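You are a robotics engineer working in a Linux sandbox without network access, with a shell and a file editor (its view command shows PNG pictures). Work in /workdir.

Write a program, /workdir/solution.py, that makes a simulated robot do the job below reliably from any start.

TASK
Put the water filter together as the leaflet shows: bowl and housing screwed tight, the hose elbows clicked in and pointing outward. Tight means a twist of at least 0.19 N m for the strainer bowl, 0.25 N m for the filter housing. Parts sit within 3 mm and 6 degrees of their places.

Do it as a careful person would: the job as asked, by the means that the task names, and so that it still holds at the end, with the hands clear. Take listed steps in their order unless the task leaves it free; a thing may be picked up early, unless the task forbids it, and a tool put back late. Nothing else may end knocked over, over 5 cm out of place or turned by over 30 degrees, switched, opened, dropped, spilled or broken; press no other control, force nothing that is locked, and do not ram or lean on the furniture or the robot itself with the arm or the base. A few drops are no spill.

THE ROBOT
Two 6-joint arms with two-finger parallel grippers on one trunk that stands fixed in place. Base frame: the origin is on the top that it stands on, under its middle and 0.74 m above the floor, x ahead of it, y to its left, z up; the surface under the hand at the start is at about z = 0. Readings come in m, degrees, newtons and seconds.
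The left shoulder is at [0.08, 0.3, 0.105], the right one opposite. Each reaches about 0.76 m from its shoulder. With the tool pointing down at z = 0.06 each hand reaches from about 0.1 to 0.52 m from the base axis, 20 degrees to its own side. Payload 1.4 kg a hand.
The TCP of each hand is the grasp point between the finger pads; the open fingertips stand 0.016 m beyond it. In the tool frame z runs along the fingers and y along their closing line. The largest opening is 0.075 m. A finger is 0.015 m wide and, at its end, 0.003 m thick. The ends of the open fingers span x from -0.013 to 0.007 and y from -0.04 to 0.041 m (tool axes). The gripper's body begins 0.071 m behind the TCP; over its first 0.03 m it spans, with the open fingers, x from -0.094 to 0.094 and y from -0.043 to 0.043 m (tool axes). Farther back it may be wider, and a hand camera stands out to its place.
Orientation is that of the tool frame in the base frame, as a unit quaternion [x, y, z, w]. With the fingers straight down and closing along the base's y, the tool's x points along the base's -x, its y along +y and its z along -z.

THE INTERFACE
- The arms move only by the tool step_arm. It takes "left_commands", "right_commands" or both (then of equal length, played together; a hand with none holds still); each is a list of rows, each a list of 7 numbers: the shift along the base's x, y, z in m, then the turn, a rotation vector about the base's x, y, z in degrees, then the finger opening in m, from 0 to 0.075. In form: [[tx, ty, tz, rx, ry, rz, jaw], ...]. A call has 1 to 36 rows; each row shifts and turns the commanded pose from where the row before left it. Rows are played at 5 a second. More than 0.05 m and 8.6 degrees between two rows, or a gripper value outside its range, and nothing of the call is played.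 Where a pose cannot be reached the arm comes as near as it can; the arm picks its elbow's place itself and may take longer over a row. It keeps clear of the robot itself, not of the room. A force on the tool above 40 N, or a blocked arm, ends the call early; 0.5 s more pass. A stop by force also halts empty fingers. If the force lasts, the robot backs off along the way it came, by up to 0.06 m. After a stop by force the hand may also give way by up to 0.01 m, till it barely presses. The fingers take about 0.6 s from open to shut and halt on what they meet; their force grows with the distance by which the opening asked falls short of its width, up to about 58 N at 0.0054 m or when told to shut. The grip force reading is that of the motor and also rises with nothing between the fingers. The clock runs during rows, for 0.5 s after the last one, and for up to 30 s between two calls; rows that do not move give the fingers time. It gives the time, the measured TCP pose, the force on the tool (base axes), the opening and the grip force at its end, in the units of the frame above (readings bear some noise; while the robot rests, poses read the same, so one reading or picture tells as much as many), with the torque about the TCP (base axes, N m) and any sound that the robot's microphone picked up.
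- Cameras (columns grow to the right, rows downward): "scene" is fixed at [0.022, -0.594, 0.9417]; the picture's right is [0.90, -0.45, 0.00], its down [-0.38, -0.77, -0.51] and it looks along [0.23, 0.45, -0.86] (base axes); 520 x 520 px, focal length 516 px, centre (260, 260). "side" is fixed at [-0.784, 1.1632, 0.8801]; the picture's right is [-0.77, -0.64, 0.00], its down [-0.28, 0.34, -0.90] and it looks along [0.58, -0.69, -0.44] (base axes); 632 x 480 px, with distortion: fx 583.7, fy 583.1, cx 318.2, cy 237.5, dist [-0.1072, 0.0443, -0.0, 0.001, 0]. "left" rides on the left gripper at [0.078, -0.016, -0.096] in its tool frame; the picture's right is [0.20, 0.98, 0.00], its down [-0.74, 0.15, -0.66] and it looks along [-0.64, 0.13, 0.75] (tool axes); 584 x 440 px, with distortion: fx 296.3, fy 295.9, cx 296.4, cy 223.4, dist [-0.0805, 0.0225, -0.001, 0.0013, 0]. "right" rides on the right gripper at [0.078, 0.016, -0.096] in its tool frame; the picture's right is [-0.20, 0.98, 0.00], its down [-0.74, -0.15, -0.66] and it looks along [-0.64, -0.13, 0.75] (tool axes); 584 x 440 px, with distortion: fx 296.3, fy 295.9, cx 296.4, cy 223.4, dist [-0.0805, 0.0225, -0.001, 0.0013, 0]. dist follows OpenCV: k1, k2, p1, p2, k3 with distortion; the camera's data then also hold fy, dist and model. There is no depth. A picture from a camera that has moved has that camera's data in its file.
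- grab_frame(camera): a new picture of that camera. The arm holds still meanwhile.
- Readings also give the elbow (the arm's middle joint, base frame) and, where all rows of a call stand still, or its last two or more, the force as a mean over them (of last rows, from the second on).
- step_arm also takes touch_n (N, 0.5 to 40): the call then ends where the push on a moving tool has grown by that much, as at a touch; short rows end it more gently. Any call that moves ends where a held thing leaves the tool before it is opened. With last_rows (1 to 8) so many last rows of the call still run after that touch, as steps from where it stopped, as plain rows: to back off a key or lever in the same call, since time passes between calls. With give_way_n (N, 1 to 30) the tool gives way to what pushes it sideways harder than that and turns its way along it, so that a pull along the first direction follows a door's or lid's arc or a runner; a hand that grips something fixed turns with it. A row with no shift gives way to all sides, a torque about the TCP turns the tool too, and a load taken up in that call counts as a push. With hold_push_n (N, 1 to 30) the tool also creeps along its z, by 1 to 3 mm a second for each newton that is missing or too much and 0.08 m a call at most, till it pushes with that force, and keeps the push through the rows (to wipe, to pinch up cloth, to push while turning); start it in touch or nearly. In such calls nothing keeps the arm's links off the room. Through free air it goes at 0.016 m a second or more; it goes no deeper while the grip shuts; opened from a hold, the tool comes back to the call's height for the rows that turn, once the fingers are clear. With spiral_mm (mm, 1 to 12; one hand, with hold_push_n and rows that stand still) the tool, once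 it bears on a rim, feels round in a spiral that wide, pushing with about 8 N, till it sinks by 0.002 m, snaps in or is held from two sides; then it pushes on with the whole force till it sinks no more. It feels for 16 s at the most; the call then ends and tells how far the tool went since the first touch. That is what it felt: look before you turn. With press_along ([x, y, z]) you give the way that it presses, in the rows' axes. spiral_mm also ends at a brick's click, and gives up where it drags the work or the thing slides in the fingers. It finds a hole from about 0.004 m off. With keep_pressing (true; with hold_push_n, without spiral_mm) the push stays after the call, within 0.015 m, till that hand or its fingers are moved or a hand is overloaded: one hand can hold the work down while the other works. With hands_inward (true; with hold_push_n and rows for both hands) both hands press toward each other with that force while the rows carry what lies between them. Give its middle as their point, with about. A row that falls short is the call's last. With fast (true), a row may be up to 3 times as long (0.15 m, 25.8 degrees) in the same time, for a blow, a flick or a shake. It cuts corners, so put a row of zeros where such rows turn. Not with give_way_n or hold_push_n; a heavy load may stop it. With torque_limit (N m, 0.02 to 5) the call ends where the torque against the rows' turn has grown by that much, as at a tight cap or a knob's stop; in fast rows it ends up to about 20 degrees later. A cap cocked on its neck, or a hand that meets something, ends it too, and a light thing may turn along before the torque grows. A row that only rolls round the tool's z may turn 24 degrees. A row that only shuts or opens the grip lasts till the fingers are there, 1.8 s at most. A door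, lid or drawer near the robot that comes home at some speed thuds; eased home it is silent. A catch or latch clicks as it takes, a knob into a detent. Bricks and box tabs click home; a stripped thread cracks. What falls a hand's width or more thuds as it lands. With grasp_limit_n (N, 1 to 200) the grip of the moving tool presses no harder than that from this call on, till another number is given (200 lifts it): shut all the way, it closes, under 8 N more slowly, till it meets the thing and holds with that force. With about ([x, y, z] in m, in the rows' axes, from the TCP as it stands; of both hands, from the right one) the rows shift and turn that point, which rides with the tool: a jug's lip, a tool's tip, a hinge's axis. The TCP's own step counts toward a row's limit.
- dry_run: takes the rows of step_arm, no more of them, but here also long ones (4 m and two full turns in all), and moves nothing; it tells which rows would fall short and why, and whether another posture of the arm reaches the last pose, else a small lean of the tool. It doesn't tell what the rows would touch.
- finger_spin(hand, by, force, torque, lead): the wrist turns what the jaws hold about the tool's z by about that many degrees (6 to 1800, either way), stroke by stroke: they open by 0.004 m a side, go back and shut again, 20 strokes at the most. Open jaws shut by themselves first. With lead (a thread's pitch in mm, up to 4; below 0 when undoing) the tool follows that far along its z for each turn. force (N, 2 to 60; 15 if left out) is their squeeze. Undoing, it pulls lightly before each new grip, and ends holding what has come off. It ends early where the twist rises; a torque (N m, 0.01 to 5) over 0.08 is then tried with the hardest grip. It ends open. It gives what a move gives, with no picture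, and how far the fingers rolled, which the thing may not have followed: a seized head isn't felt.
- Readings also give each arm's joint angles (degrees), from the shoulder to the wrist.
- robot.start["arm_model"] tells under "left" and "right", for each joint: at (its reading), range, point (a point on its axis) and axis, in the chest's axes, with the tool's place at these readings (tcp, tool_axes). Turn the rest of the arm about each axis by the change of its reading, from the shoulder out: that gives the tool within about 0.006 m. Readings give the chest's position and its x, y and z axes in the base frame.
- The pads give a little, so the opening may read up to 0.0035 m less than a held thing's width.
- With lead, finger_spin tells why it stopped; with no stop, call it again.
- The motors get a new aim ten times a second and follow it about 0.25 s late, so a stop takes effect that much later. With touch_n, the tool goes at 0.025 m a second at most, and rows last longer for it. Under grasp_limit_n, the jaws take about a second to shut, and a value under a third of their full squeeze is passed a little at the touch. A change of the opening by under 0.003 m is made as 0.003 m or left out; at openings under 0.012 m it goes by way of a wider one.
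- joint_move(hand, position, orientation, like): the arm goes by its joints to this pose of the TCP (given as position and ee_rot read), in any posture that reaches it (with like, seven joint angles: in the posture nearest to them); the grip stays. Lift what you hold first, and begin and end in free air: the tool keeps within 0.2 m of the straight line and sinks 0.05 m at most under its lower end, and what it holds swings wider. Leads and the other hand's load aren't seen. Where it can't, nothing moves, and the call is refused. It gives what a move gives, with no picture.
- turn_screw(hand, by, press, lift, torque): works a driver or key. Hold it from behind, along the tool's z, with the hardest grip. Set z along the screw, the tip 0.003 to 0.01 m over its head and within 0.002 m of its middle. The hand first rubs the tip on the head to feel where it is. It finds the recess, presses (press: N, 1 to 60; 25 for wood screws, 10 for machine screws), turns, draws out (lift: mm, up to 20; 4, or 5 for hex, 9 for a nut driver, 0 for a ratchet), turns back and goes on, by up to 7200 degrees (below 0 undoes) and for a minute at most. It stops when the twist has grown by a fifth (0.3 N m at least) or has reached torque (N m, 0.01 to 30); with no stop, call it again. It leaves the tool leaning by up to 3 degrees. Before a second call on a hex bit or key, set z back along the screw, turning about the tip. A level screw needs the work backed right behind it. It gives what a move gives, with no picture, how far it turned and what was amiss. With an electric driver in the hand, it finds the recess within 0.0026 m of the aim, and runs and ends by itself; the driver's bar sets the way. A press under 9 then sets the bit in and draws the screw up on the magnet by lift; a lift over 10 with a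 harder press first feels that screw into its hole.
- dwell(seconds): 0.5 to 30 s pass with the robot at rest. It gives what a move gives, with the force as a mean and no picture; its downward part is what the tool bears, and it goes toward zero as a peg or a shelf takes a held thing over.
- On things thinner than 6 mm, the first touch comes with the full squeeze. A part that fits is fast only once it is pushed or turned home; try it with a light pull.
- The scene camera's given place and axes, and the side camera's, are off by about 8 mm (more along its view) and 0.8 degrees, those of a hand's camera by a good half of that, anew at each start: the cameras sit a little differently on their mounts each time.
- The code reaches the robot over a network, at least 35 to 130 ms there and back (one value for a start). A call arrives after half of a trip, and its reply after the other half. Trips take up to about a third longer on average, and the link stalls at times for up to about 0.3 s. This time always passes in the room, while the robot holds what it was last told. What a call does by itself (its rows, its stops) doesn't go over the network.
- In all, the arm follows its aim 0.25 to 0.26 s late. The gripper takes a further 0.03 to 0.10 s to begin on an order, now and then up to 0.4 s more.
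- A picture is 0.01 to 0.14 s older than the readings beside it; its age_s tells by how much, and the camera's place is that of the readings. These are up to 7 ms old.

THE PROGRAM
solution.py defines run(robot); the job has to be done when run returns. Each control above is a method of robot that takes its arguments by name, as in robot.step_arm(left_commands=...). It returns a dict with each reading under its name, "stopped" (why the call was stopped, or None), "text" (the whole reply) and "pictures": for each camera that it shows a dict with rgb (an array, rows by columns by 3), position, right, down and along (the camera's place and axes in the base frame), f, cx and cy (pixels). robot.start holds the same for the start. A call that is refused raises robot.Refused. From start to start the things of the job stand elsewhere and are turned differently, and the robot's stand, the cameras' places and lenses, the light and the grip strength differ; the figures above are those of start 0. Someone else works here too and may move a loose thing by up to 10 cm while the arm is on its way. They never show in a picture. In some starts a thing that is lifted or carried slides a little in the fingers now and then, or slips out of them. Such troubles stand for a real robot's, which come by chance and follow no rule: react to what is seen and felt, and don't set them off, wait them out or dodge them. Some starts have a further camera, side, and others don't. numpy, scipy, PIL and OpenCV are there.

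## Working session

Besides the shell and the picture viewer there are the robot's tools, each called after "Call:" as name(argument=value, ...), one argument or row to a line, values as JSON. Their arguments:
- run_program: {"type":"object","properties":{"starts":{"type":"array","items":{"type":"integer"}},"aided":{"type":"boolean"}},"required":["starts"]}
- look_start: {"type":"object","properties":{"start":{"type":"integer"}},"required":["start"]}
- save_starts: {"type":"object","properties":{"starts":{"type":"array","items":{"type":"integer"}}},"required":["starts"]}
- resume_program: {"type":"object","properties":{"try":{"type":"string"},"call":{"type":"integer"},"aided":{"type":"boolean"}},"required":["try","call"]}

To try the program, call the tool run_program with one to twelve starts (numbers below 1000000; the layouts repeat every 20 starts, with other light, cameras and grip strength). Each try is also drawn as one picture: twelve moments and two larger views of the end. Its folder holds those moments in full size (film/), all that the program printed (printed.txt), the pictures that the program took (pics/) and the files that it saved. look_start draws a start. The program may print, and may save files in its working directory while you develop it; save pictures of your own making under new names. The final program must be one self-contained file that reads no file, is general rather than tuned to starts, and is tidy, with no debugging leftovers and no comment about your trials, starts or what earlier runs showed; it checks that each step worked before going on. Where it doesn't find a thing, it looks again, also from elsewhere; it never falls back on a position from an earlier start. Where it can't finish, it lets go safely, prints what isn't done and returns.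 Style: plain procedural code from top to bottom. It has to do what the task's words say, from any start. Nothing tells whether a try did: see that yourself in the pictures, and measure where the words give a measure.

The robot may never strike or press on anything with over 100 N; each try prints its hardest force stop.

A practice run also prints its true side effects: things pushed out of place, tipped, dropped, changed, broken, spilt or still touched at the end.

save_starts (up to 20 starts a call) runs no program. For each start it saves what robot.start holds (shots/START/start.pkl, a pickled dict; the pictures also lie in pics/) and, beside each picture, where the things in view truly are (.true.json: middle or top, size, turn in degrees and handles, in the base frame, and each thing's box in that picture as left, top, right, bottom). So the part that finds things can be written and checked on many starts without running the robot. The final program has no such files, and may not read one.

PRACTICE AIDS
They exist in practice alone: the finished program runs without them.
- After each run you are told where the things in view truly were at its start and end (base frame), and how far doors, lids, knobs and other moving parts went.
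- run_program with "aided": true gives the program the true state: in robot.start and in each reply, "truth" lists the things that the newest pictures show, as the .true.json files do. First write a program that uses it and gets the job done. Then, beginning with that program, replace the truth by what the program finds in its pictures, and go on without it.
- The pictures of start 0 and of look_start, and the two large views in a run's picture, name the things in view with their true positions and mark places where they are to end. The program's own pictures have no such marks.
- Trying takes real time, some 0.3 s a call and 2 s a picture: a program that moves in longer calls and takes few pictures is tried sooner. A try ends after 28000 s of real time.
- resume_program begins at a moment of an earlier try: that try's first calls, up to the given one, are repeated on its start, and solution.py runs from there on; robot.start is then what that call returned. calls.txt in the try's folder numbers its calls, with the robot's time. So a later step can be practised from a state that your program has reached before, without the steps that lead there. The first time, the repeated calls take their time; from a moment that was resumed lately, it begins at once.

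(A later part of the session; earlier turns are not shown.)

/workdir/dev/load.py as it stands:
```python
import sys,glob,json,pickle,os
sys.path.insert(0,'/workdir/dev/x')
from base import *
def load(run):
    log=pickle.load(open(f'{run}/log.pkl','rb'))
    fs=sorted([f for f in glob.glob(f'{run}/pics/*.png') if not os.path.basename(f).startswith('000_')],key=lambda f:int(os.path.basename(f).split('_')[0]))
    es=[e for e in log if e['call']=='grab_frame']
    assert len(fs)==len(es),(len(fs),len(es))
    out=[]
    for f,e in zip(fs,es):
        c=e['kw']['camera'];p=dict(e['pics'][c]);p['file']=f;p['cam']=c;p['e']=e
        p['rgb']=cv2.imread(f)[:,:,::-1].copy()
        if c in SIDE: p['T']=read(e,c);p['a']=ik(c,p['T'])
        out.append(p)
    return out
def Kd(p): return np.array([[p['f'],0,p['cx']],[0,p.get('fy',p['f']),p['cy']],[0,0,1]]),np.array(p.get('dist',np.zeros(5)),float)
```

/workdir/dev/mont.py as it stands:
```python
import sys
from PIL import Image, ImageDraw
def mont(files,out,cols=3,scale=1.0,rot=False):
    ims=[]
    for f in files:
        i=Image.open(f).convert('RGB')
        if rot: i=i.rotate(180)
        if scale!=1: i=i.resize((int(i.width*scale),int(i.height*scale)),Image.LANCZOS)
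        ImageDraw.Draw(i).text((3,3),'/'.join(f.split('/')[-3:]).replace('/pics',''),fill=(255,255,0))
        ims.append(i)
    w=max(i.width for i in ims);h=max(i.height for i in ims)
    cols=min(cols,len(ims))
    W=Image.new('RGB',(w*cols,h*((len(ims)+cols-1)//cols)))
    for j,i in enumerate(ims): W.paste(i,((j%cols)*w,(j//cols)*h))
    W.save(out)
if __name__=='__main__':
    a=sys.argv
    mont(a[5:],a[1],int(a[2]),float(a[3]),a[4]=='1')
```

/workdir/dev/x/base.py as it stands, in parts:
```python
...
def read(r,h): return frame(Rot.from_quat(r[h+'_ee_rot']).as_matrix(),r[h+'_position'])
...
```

View /tmp/a.png

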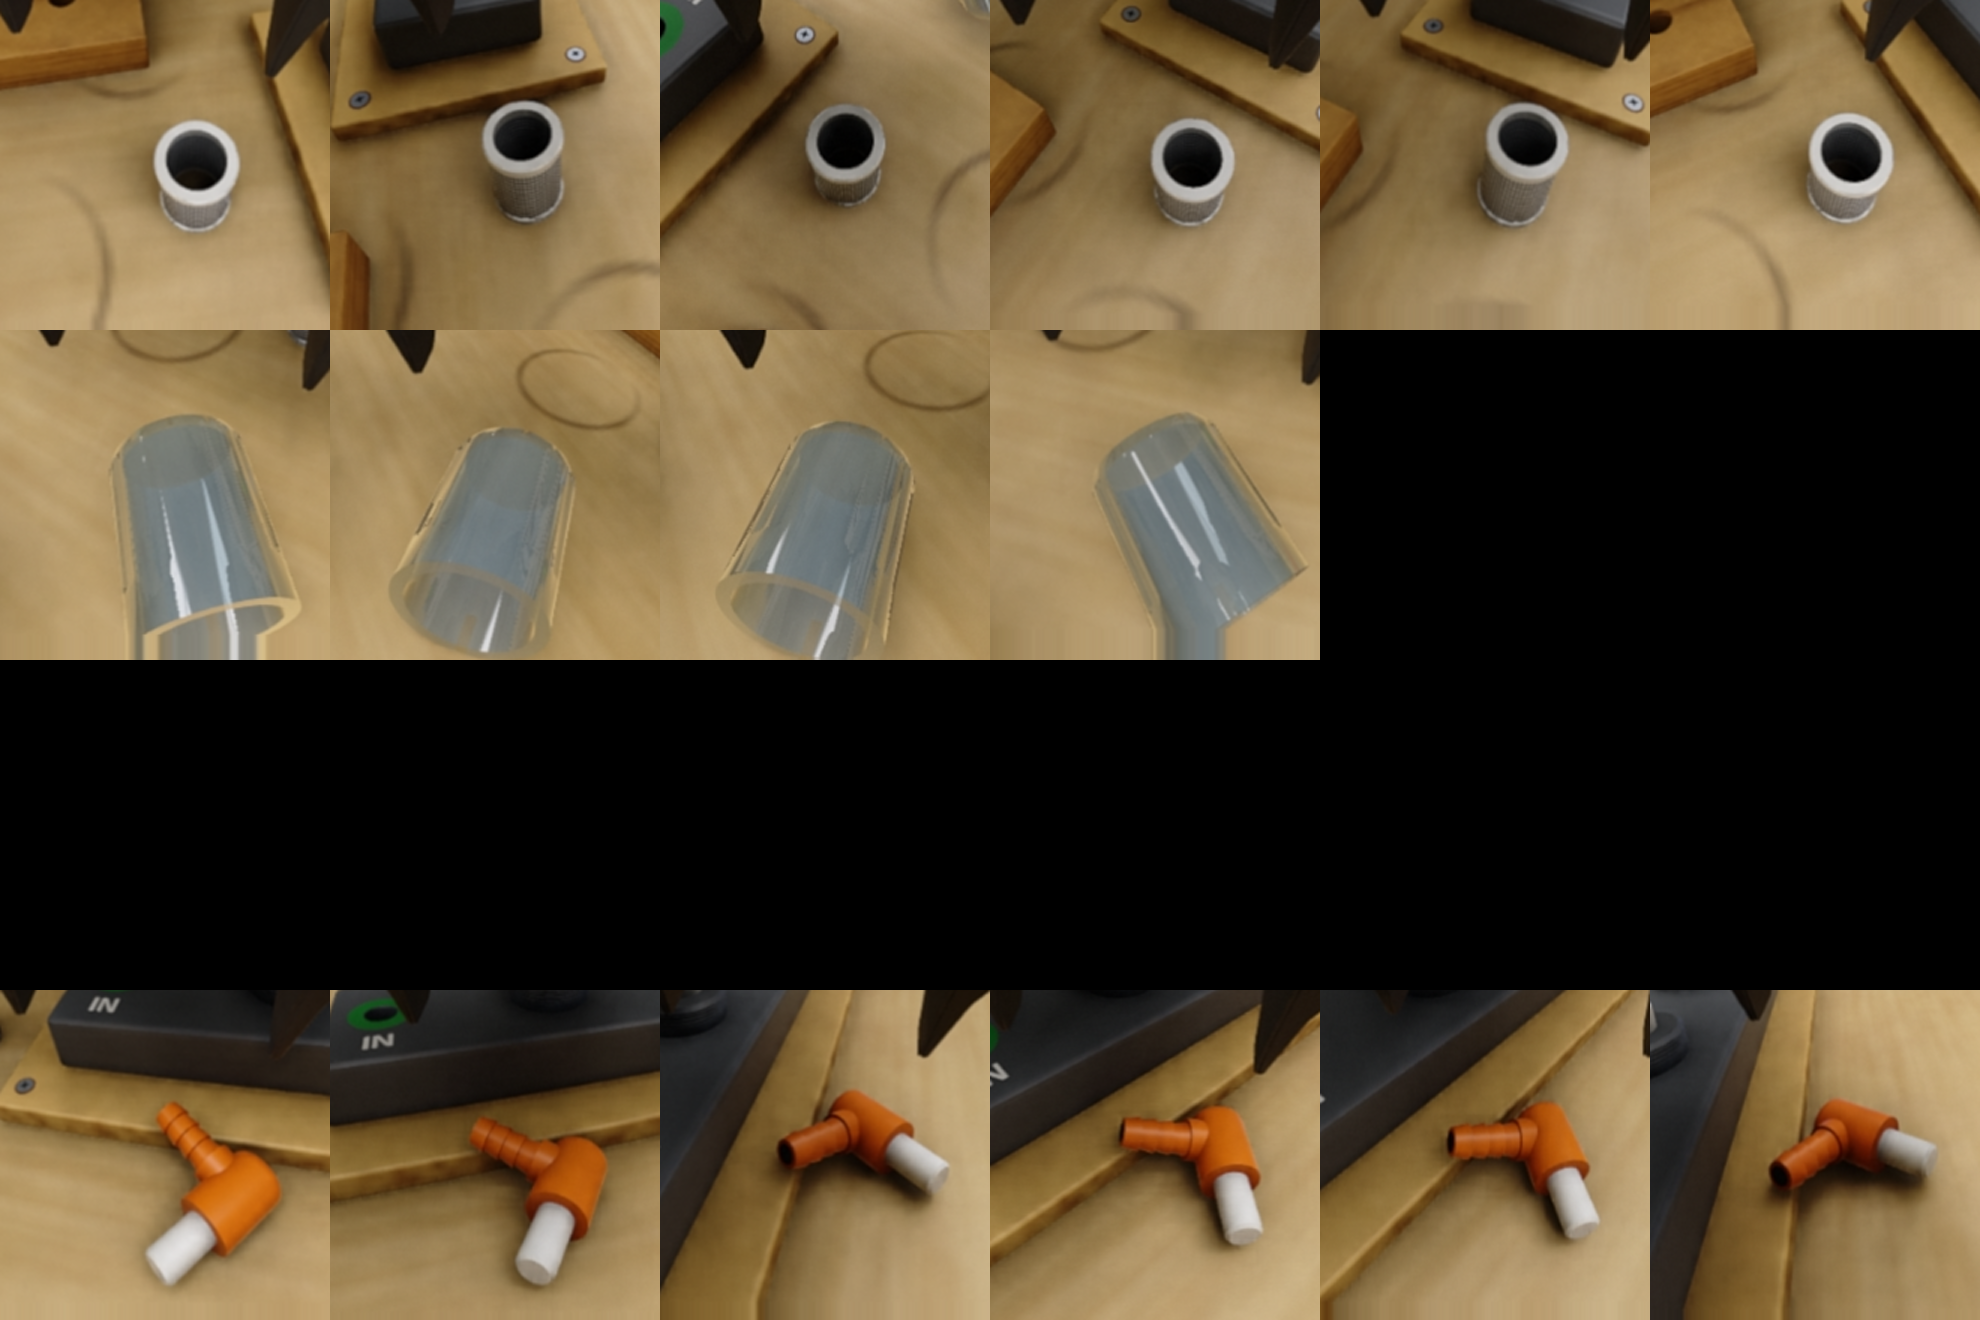

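View /tmp/b.png

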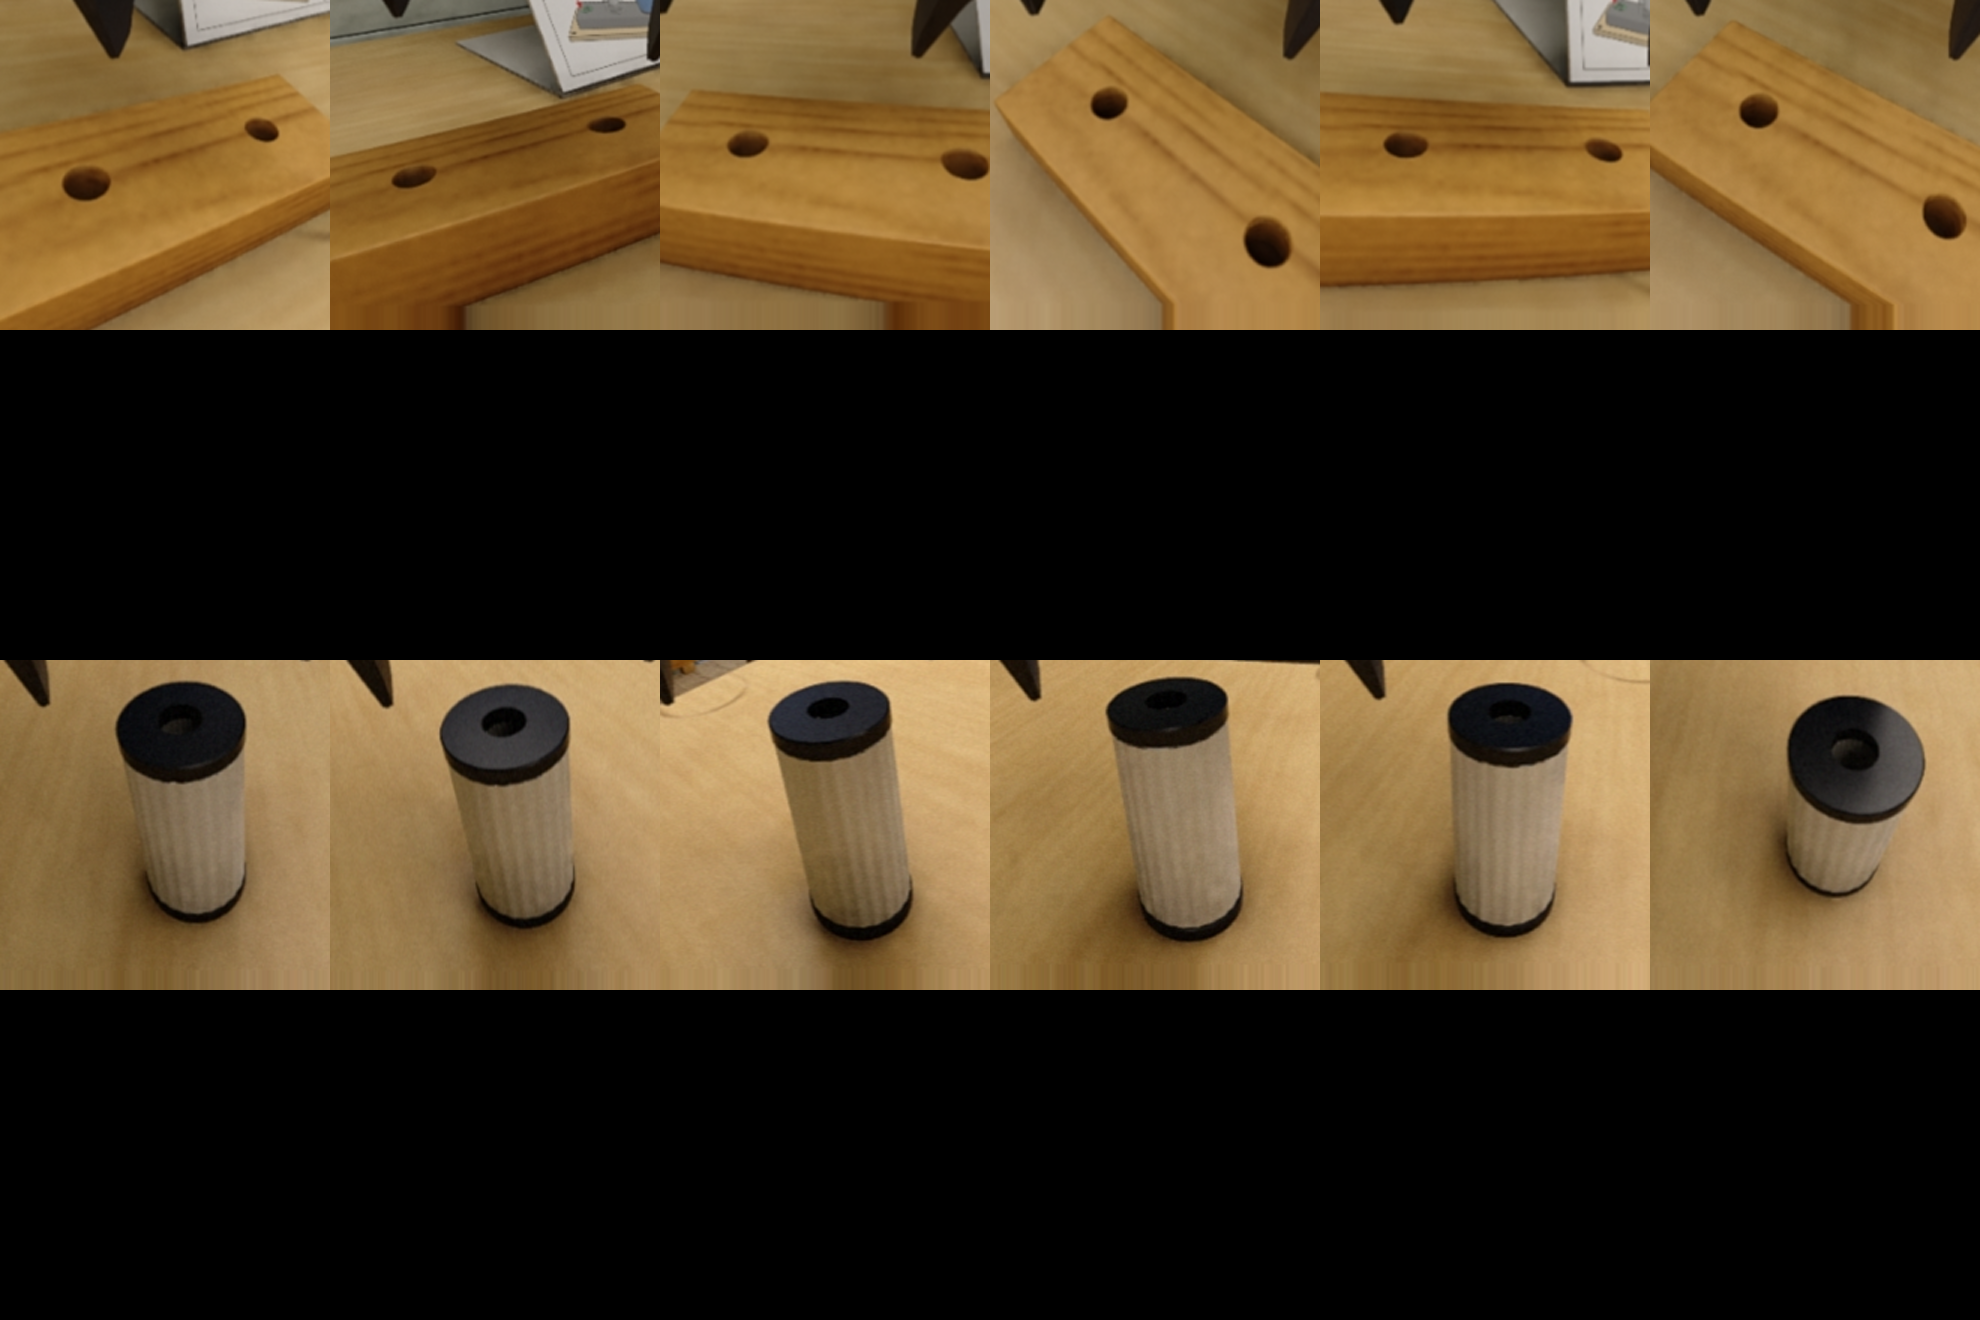

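```bash
cd /workdir; F=($(ls runs/006_start0/pics/*png | grep -v 000_)); python3 dev/mont.py /tmp/a.png 3 1 1 ${F[1]} ${F[3]} ${F[7]} ${F[46]} ${F[47]} ${F[48]} ${F[49]} ${F[50]}
```

```text
(no output)
```

View /tmp/a.png

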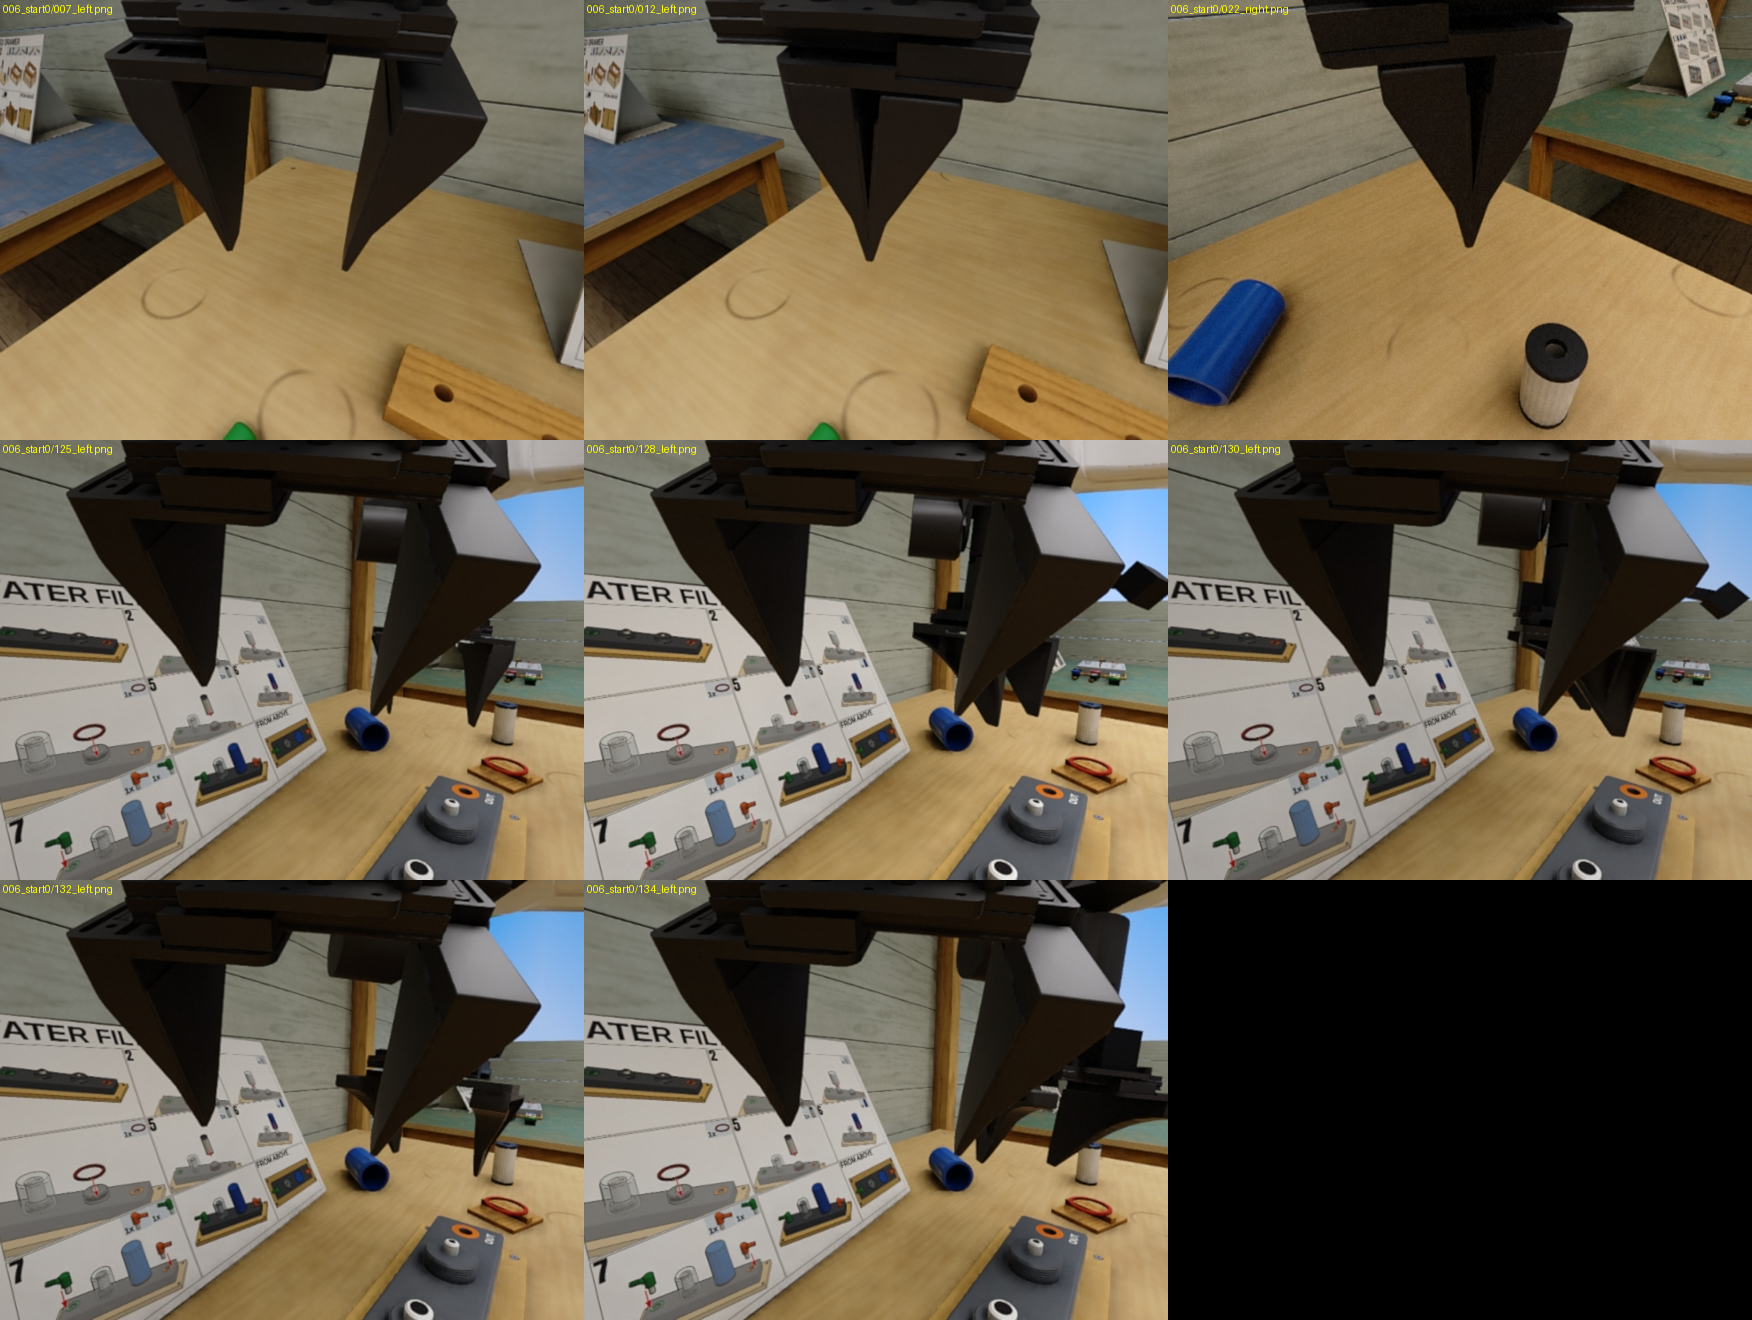

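```bash
mkdir -p /workdir/dev/src; cd /workdir/dev; cat > src/10_geometry.py <<'EOF'
# ---------------------------------------------------------------- geometry

def rx(a):
    c, s = math.cos(a), math.sin(a)
    return np.array([[1, 0, 0], [0, c, -s], [0, s, c]])


def ry(a):
    c, s = math.cos(a), math.sin(a)
    return np.array([[c, 0, s], [0, 1, 0], [-s, 0, c]])


def rz(a):
    c, s = math.cos(a), math.sin(a)
    return np.array([[c, -s, 0], [s, c, 0], [0, 0, 1]])


def rotm(v):
    return cv2.Rodrigues(np.array(v, float))[0]


def rotvec(R):
    v = 0.5 * np.array([R[2, 1] - R[1, 2], R[0, 2] - R[2, 0], R[1, 0] - R[0, 1]])
    s, c = math.sqrt(v @ v), 0.5 * (R[0, 0] + R[1, 1] + R[2, 2] - 1)
    if c < -0.99:
        return Rotation.from_matrix(R).as_rotvec()
    return v * (math.atan2(s, c) / s) if s > 1e-12 else v


def frame(R=None, p=(0, 0, 0)):
    T = np.eye(4)
    if R is not None:
        T[:3, :3] = R
    T[:3, 3] = p
    return T


def shift(x=0.0, y=0.0, z=0.0):
    return frame(None, (x, y, z))


def inv(T):
    return frame(T[:3, :3].T, -T[:3, :3].T @ T[:3, 3])


def apply(T, points):
    return np.asarray(points) @ T[:3, :3].T + T[:3, 3]


def small(x):
    """The pose of a shift x[:3] and a rotation vector x[3:]."""
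    return frame(rotm(x[3:6]), x[:3])


def difference(A, B):
    """Shift and rotation vector from pose A to pose B, in A's axes."""
    D = inv(A) @ B
    return np.r_[D[:3, 3], rotvec(D[:3, :3])]


def norm(v):
    return np.linalg.norm(v, axis=-1)


def unit(v):
    v = np.asarray(v, float)
    return v / (norm(v)[..., None] + 1e-12)


def angle(u, v):
    return math.acos(np.clip(unit(u) @ unit(v), -1, 1))


def wrap(a):
    return (a + math.pi) % (2 * math.pi) - math.pi


def axes(z, x):
    """The rotation with this z axis whose x axis is nearest to x."""
    z = unit(z)
    y = np.cross(z, x)
    y = unit(y if norm(y) > 1e-6 else np.cross(z, [0.36, 0.48, 0.8]))
    return np.c_[np.cross(y, z), y, z]


def between(A, B, k):
    """The pose a fraction k of the straight way from A to B."""
    turn = rotm(k * rotvec(B[:3, :3] @ A[:3, :3].T))
    return frame(turn @ A[:3, :3], A[:3, 3] + k * (B[:3, 3] - A[:3, 3]))


EOF
cat > src/00_head.py <<'EOF'
import math

import cv2
import numpy as np
from scipy.spatial.transform import Rotation

MM = 0.001
DEG = math.pi / 180
UP = np.array([0.0, 0.0, 1.0])


EOF
cat > g_common.py <<'EOF'
import sys,pickle,glob,os
exec(open('/workdir/dev/src/00_head.py').read()+open('/workdir/dev/src/10_geometry.py').read())
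np.set_printoptions(precision=4,suppress=True,linewidth=170)
def pixels(v,Y):
    D=v.get('dist',np.zeros(5));z=np.maximum(Y[...,2],1e-3);x=Y[...,0]/z;y=Y[...,1]/z;r2=np.minimum(x*x+y*y,3)
    k=1+D[0]*r2+D[1]*r2*r2
    return np.stack([v['f']*(x*k+2*D[2]*x*y+D[3]*(r2+2*x*x))+v['cx'],v.get('fy',v['f'])*(y*k+D[2]*(r2+2*y*y)+2*D[3]*x*y)+v['cy']],-1)
TONE={'green':(-1,1,0),'red':(1,-1,0),'light':(1/3,1/3,1/3),'dark':(-1/3,-1/3,-1/3),'white':(0,0,1),'grey':(-1,0,1),'blue':(-.7,-.3,1),'wood':(1,0,-1)}
def seek(img,uv,n,tone,reach,gamma=1.0):
    s=np.arange(-reach-3,reach+3.01,0.5,dtype=np.float32);t=n[:,::-1]*[1,-1]
    g=(uv[:,None]+s[None,:,None]*n[:,None]).astype(np.float32)
    prof=sum(cv2.remap(img,(g+k*t[:,None]).astype(np.float32),None,cv2.INTER_LINEAR,borderMode=cv2.BORDER_REPLICATE) for k in(-.7,0,.7))/3
    f=np.einsum('nsc,nc->ns',np.log(prof+12),tone)
    sl=f[:,4:-8]-f[:,8:-4]
    i=np.argmax(sl*np.exp(-0.5*(s[6:-6]/(reach+1))**2),1);r=np.arange(len(i));st=sl[r,i]
    w=prof[r[:,None],i[:,None]+np.arange(1,12)]**gamma
    a,b=w[:,:2].mean(1),w[:,-2:].mean(1);d=a-b
    al=np.clip(np.einsum('nsc,nc->ns',w[:,2:-2]-b[:,None],d)/((d*d).sum(1)[:,None]+1e-6),-.2,1.2)
    return s[i+6]+(al.sum(1)-3.5)*0.5,st
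def ring(x,y,z,r,n=40):
    a=np.arange(n)*2*np.pi/n;N=np.c_[np.cos(a),np.sin(a),0*a];return N*r+[x,y,z],np.cross(UP,N),N
def seg(a,b,N,n):
    a,b=np.array(a,float),np.array(b,float);k=(np.arange(n)[:,None]+.5)/n;return a+(b-a)*k,np.tile(unit(b-a),(n,1)),np.tile(N,(n,1)).astype(float)
def hit_cyl(P,c,x,y,r,z0,z1):
    d=c-P;p=P[:,:2]-[x,y];A=(d[:,:2]**2).sum(1);B=(p*d[:,:2]).sum(1);Cq=(p*p).sum(1)-r*r
    disc=B*B-A*Cq;q=np.sqrt(np.maximum(disc,0));ta,tb=(z0-P[:,2])/d[:,2],(z1-P[:,2])/d[:,2]
    return (disc>0)&(np.maximum(np.maximum((-B-q)/A,np.minimum(ta,tb)),0)<np.minimum((-B+q)/A,np.maximum(ta,tb)))
def hit_box(P,c,lo,hi):
    d=c-P;ta,tb=(np.array(lo)-P)/d,(np.array(hi)-P)/d
    return np.maximum(np.minimum(ta,tb).max(1),0)<np.maximum(ta,tb).min(1)
def finger_mask(V):
    st=np.stack([v['rgb'].astype(int) for v in V]);m=((np.percentile(st.max(-1),60,axis=0)<85)|(np.percentile(st[...,0]-st[...,2],80,axis=0)<20)).astype(np.uint8)
    n,l=cv2.connectedComponents(m);m=(l==l[430,290]).astype(np.uint8)
    return cv2.dilate(m,np.ones((13,13)))>0
def multi_fit(V,model,g,pose,free,reaches=(8,5,3,2,2),gamma=1.0,pose_free=range(6),draw=None):
    """model(g,c)-> list of (name,(P,T,N),tone,visible)"""
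    keys=list(free);pose_free=list(pose_free)
    for reach in reaches:
        Js,rs,tags,dep=[],[],[],[]
        for v in V:
            M=inv(v['C'])@pose;c=inv(M)[:3,3]
            L=model(g,c);P,T,N=(np.vstack([x[1][k] for x in L]) for k in range(3))
            tone=np.vstack([np.tile(TONE[x[2]],(len(x[1][0]),1)) for x in L]);vis=np.concatenate([np.broadcast_to(x[3],len(x[1][0])) for x in L]);tag=np.concatenate([[x[0]]*len(x[1][0]) for x in L])
            Y=apply(M,P);uv=pixels(v,Y);t=unit(pixels(v,apply(M,P+T*1e-4))-uv);n=t[:,::-1]*[1,-1]
            n*=np.sign(((pixels(v,apply(M,P+N*1e-4))-uv)*n).sum(1))[:,None]
            k=vis&(Y[:,2]>0.03)&(uv>6).all(1)&(uv[:,0]<578)&(uv[:,1]<434)
            k[k]&=~v['mask'][uv[k,1].astype(int),uv[k,0].astype(int)]
            v['uv']=(uv[k],None)
            if k.sum()<5: continue
            d,st=seek(v['img'],uv[k],n[k],tone[k],reach,gamma);v['uv']=(uv[k],uv[k]+n[k]*d[:,None])
            J=[]
            for i in pose_free: x=np.zeros(6);x[i]=1e-6;J.append(((pixels(v,apply(M@small(x),P[k]))-uv[k])*n[k]).sum(1)/1e-6)
            for key in keys:
                g2=dict(g);g2[key]+=1e-6;P2=np.vstack([x[1][0] for x in model(g2,c)]);J.append(((pixels(v,apply(M,P2[k]))-uv[k])*n[k]).sum(1)/1e-6)
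            m=st>0.08
            Js.append(np.array(J).T[m]);rs.append(d[m]);tags.append(tag[k][m]);dep.append(Y[k,2][m])
        J,r,tag,dep=np.vstack(Js),np.concatenate(rs),np.concatenate(tags),np.concatenate(dep);x=np.zeros(J.shape[1])
        for _ in range(8):
            w=1/np.sqrt(1+((r-J@x)/(0.2*reach))**2);A=J*w[:,None];x=np.linalg.solve(A.T@A+np.eye(len(x))*1e2,A.T@(r*w))
        xx=np.zeros(6);xx[pose_free]=x[:len(pose_free)];pose=pose@small(xx)
        for key,dx in zip(keys,x[len(pose_free):]): g[key]+=dx
    e=r-J@x
    print({k:round(float(g[k])*1000,2) for k in keys})
    print({str(t):(int((tag==t).sum()),round(float(np.median(e[tag==t])),2),round(float(np.median(abs(e[tag==t]))),2)) for t in sorted(set(tag))})
    return g,pose
def overlay(V,centre,size=160,zoom=3,cols=4,out='/tmp/a.png'):
    ims=[]
    for v in V:
        c=pixels(v,apply(inv(v['C']),centre));o=np.round(c-size/2).astype(int)
        im=cv2.warpAffine(v['rgb'][...,::-1],np.array([[zoom,0,-o[0]*zoom],[0,zoom,-o[1]*zoom]],float),(size*zoom,)*2,flags=cv2.INTER_CUBIC)
        for p in v['uv'][0]: cv2.circle(im,tuple(np.round((p-o)*zoom).astype(int)),1,(255,0,255),-1)
        ims.append(im[::-1,::-1])
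    while len(ims)%cols: ims.append(ims[0]*0)
    cv2.imwrite(out,np.vstack([np.hstack(ims[i:i+cols]) for i in range(0,len(ims),cols)]))
EOF
cat > g_head.py <<'EOF'
from g_common import *
V,C2,X2=pickle.load(open('sfm_g.pkl','rb'))
for v,C in zip(V,C2): v['rgb']=cv2.imread(v['file'])[...,::-1].copy();v['img']=v['rgb'].astype(np.float32);v['C']=C
for k in range(4):
    m=finger_mask(V[k*32:k*32+32])
    for v in V[k*32:k*32+32]: v['mask']=m
def rays(v,uv):
    K=np.array([[v['f'],0,v['cx']],[0,v['fy'],v['cy']],[0,0,1]]);n=cv2.undistortPoints(np.array(uv,float).reshape(-1,1,2),K,v['dist'])[:,0];return unit(np.c_[n,np.ones(len(n))]@v['C'][:3,:3].T)
def tri(guess,fn):
    O,D=[],[]
    for v in V:
        uv=pixels(v,apply(inv(v['C']),guess));l=np.log(v['img']+12);m=fn(l).astype(np.uint8)
        n,lab,st,cen=cv2.connectedComponentsWithStats(m);k=[i for i in range(1,n) if st[i,4]>80 and norm(cen[i]-uv)<25]
        if len(k)==1 and 0<uv[1]<190:O.append(v['C'][:3,3]);D.append(rays(v,cen[k[0]])[0])
    O,D=np.array(O),np.array(D);A=np.eye(3)-D[:,:,None]*D[:,None];w=np.ones(len(O))
    for _ in range(9):
        x=np.linalg.solve((A*w[:,None,None]).sum(0),np.einsum('n,nij,nj->i',w,A,O));w=1/(1+(norm(np.einsum('nij,nj->ni',A,x-O))/0.001)**2)
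    return x
a=tri(np.array([.298,.133,.022]),lambda l:l[...,1]-l[...,0]>.3);b=tri(np.array([.3,-.118,.03]),lambda l:l[...,0]-l[...,1]>.45);print(a,b,norm(a-b))
ex=unit(b-a);R=axes(UP-ex*ex[2],ex);pose=frame(R,(a+b)/2)
g=dict(port=.125,rr=.014,rh=.0065,x1=-.048,x2=.045,z1=.022,z2=.026,d1=.0055,d2=.0035,s1=.009,s2=.006,b1=.018,b2=.023,h1=.008,h2=.012,c1=.002,c2=.002,L=.145,W=.035,zt=-.001,zb=-.028,sx=.155,sy=.045,sz=-.028,sr=.004,y1=0.,y2=0.,xo=0.)
def model(g,c):
    L=[]
    def free(P): return ~(hit_cyl(P,c,g['x1'],0,g['b1']+.002,0,g['h1']+.004)|hit_cyl(P,c,g['x2'],0,g['b2']+.002,0,g['h2']+.004)|hit_cyl(P,c,g['x1'],0,g['s1']+.002,0,g['z1']+.002)|hit_cyl(P,c,g['x2'],0,g['s2']+.002,0,g['z2']+.002))
    for s,t in((-1,'green'),(1,'red')):
        r=ring(s*g['port'],0,0,g['rr']);L.append((t,r,t,free(r[0])))
        r=ring(s*g['port'],0,0,g['rh'],24);L.append((t+'hole',(r[0],r[1],-r[2]),t,free(r[0])))
    for k in '12':
        x,y=g['x'+k],g['y'+k]
        L.append(('dot'+k,ring(x,y,g['z'+k],g['d'+k],24),'dark',True))
        r=ring(x,y,g['h'+k],g['s'+k],32);L.append(('foot'+k,r,'light',(unit(c-r[0])*r[2]).sum(1)>.2))
        d=c[:2]-[x,y];
        for s in(-1,1):
            an=math.atan2(d[1],d[0])+s*math.acos(min(1,g['s'+k]/norm(d)));N=np.array([math.cos(an),math.sin(an),0]);p=np.array([x,y,0])+N*g['s'+k]
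            L.append(('side'+k,seg(p+UP*(g['h'+k]+.001),p+UP*(g['z'+k]-.003),N,5),'white',norm(d)>0.06))
    for N,ax in(((1,0,0),1),((-1,0,0),1),((0,1,0),0),((0,-1,0),0)):
        N=np.array(N,float);h=np.array([g['L'],g['W'],0]);e=np.eye(3)[ax]*(h[ax]-.008);m=N*h+[g['xo'],0,0]
        top=(c-m)@N<0
        r=seg(m-e+UP*g['zt'],m+e+UP*g['zt'],N,30 if ax==0 else 10);L.append(('top%d'%ax,r,'grey',top&free(r[0])))
        r=seg(m-e+UP*g['zb'],m+e+UP*g['zb'],N,30 if ax==0 else 10);L.append(('bot%d'%ax,r,'grey',~top))
    for sx in(-1,1):
        for sy in(-1,1):
            r=ring(sx*g['sx'],sy*g['sy'],g['sz'],g['sr'],12);L.append(('screw',r,'grey',~hit_box(r[0],c,(-g['L']-.003,-g['W']-.003,-.03),(g['L']+.003,g['W']+.003,.002))&free(r[0])))
    return L
g,pose=multi_fit(V,model,g,pose,[k for k in g if k not in('b1','b2','c1','c2')],reaches=(10,8,8,5,3,2,2))
print(pose);pickle.dump((g,pose),open('head_fit.pkl','wb'))
overlay([V[i] for i in(0,8,16,20,28,33,40,45)],pose[:3,3],size=400,zoom=1)
EOF
time python3 g_head.py
```

```text
[0.2944 0.1306 0.0189] [ 0.2993 -0.1178  0.0292] 0.24864977351099674
{'port': 123.98, 'rr': 14.01, 'rh': 6.7, 'x1': -47.97, 'x2': 45.09, 'z1': 21.96, 'z2': 25.89, 'd1': 5.59, 'd2': 2.61, 's1': 8.9, 's2': 5.88, 'h1': 12.04, 'h2': 16.05, 'L': 147.48, 'W': 35.42, 'zt': -2.14, 'zb': -28.13, 'sx': 158.96, 'sy': 47.95, 'sz': -29.97, 'sr': 4.15, 'y1': -0.12, 'y2': -0.1, 'xo': -0.01}
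{'bot0': (2439, -0.06, 0.23), 'bot1': (217, 0.04, 0.23), 'dot1': (2810, -0.07, 0.28), 'dot2': (2751, -0.02, 0.32), 'foot1': (1330, -0.02, 0.21), 'foot2': (1303, -0.04, 0.28), 'green': (3571, -0.18, 0.26), 'greenhole': (2171, -0.08, 0.24), 'red': (3529, 0.23, 0.28), 'redhole': (2052, 0.24, 0.37), 'screw': (2161, -0.01, 0.35), 'side1': (1130, -0.03, 0.25), 'side2': (1088, -0.07, 0.3), 'top0': (3302, 0.02, 0.21), 'top1': (1337, -0.01, 0.25)}
[[ 0.0205  0.9995  0.0255  0.297 ]
 [-0.999   0.0194  0.0412  0.0065]
 [ 0.0407 -0.0263  0.9988  0.0246]
 [ 0.      0.      0.      1.    ]]
real	0m47.122s
user	0m47.238s
sys	0m0.892s
```

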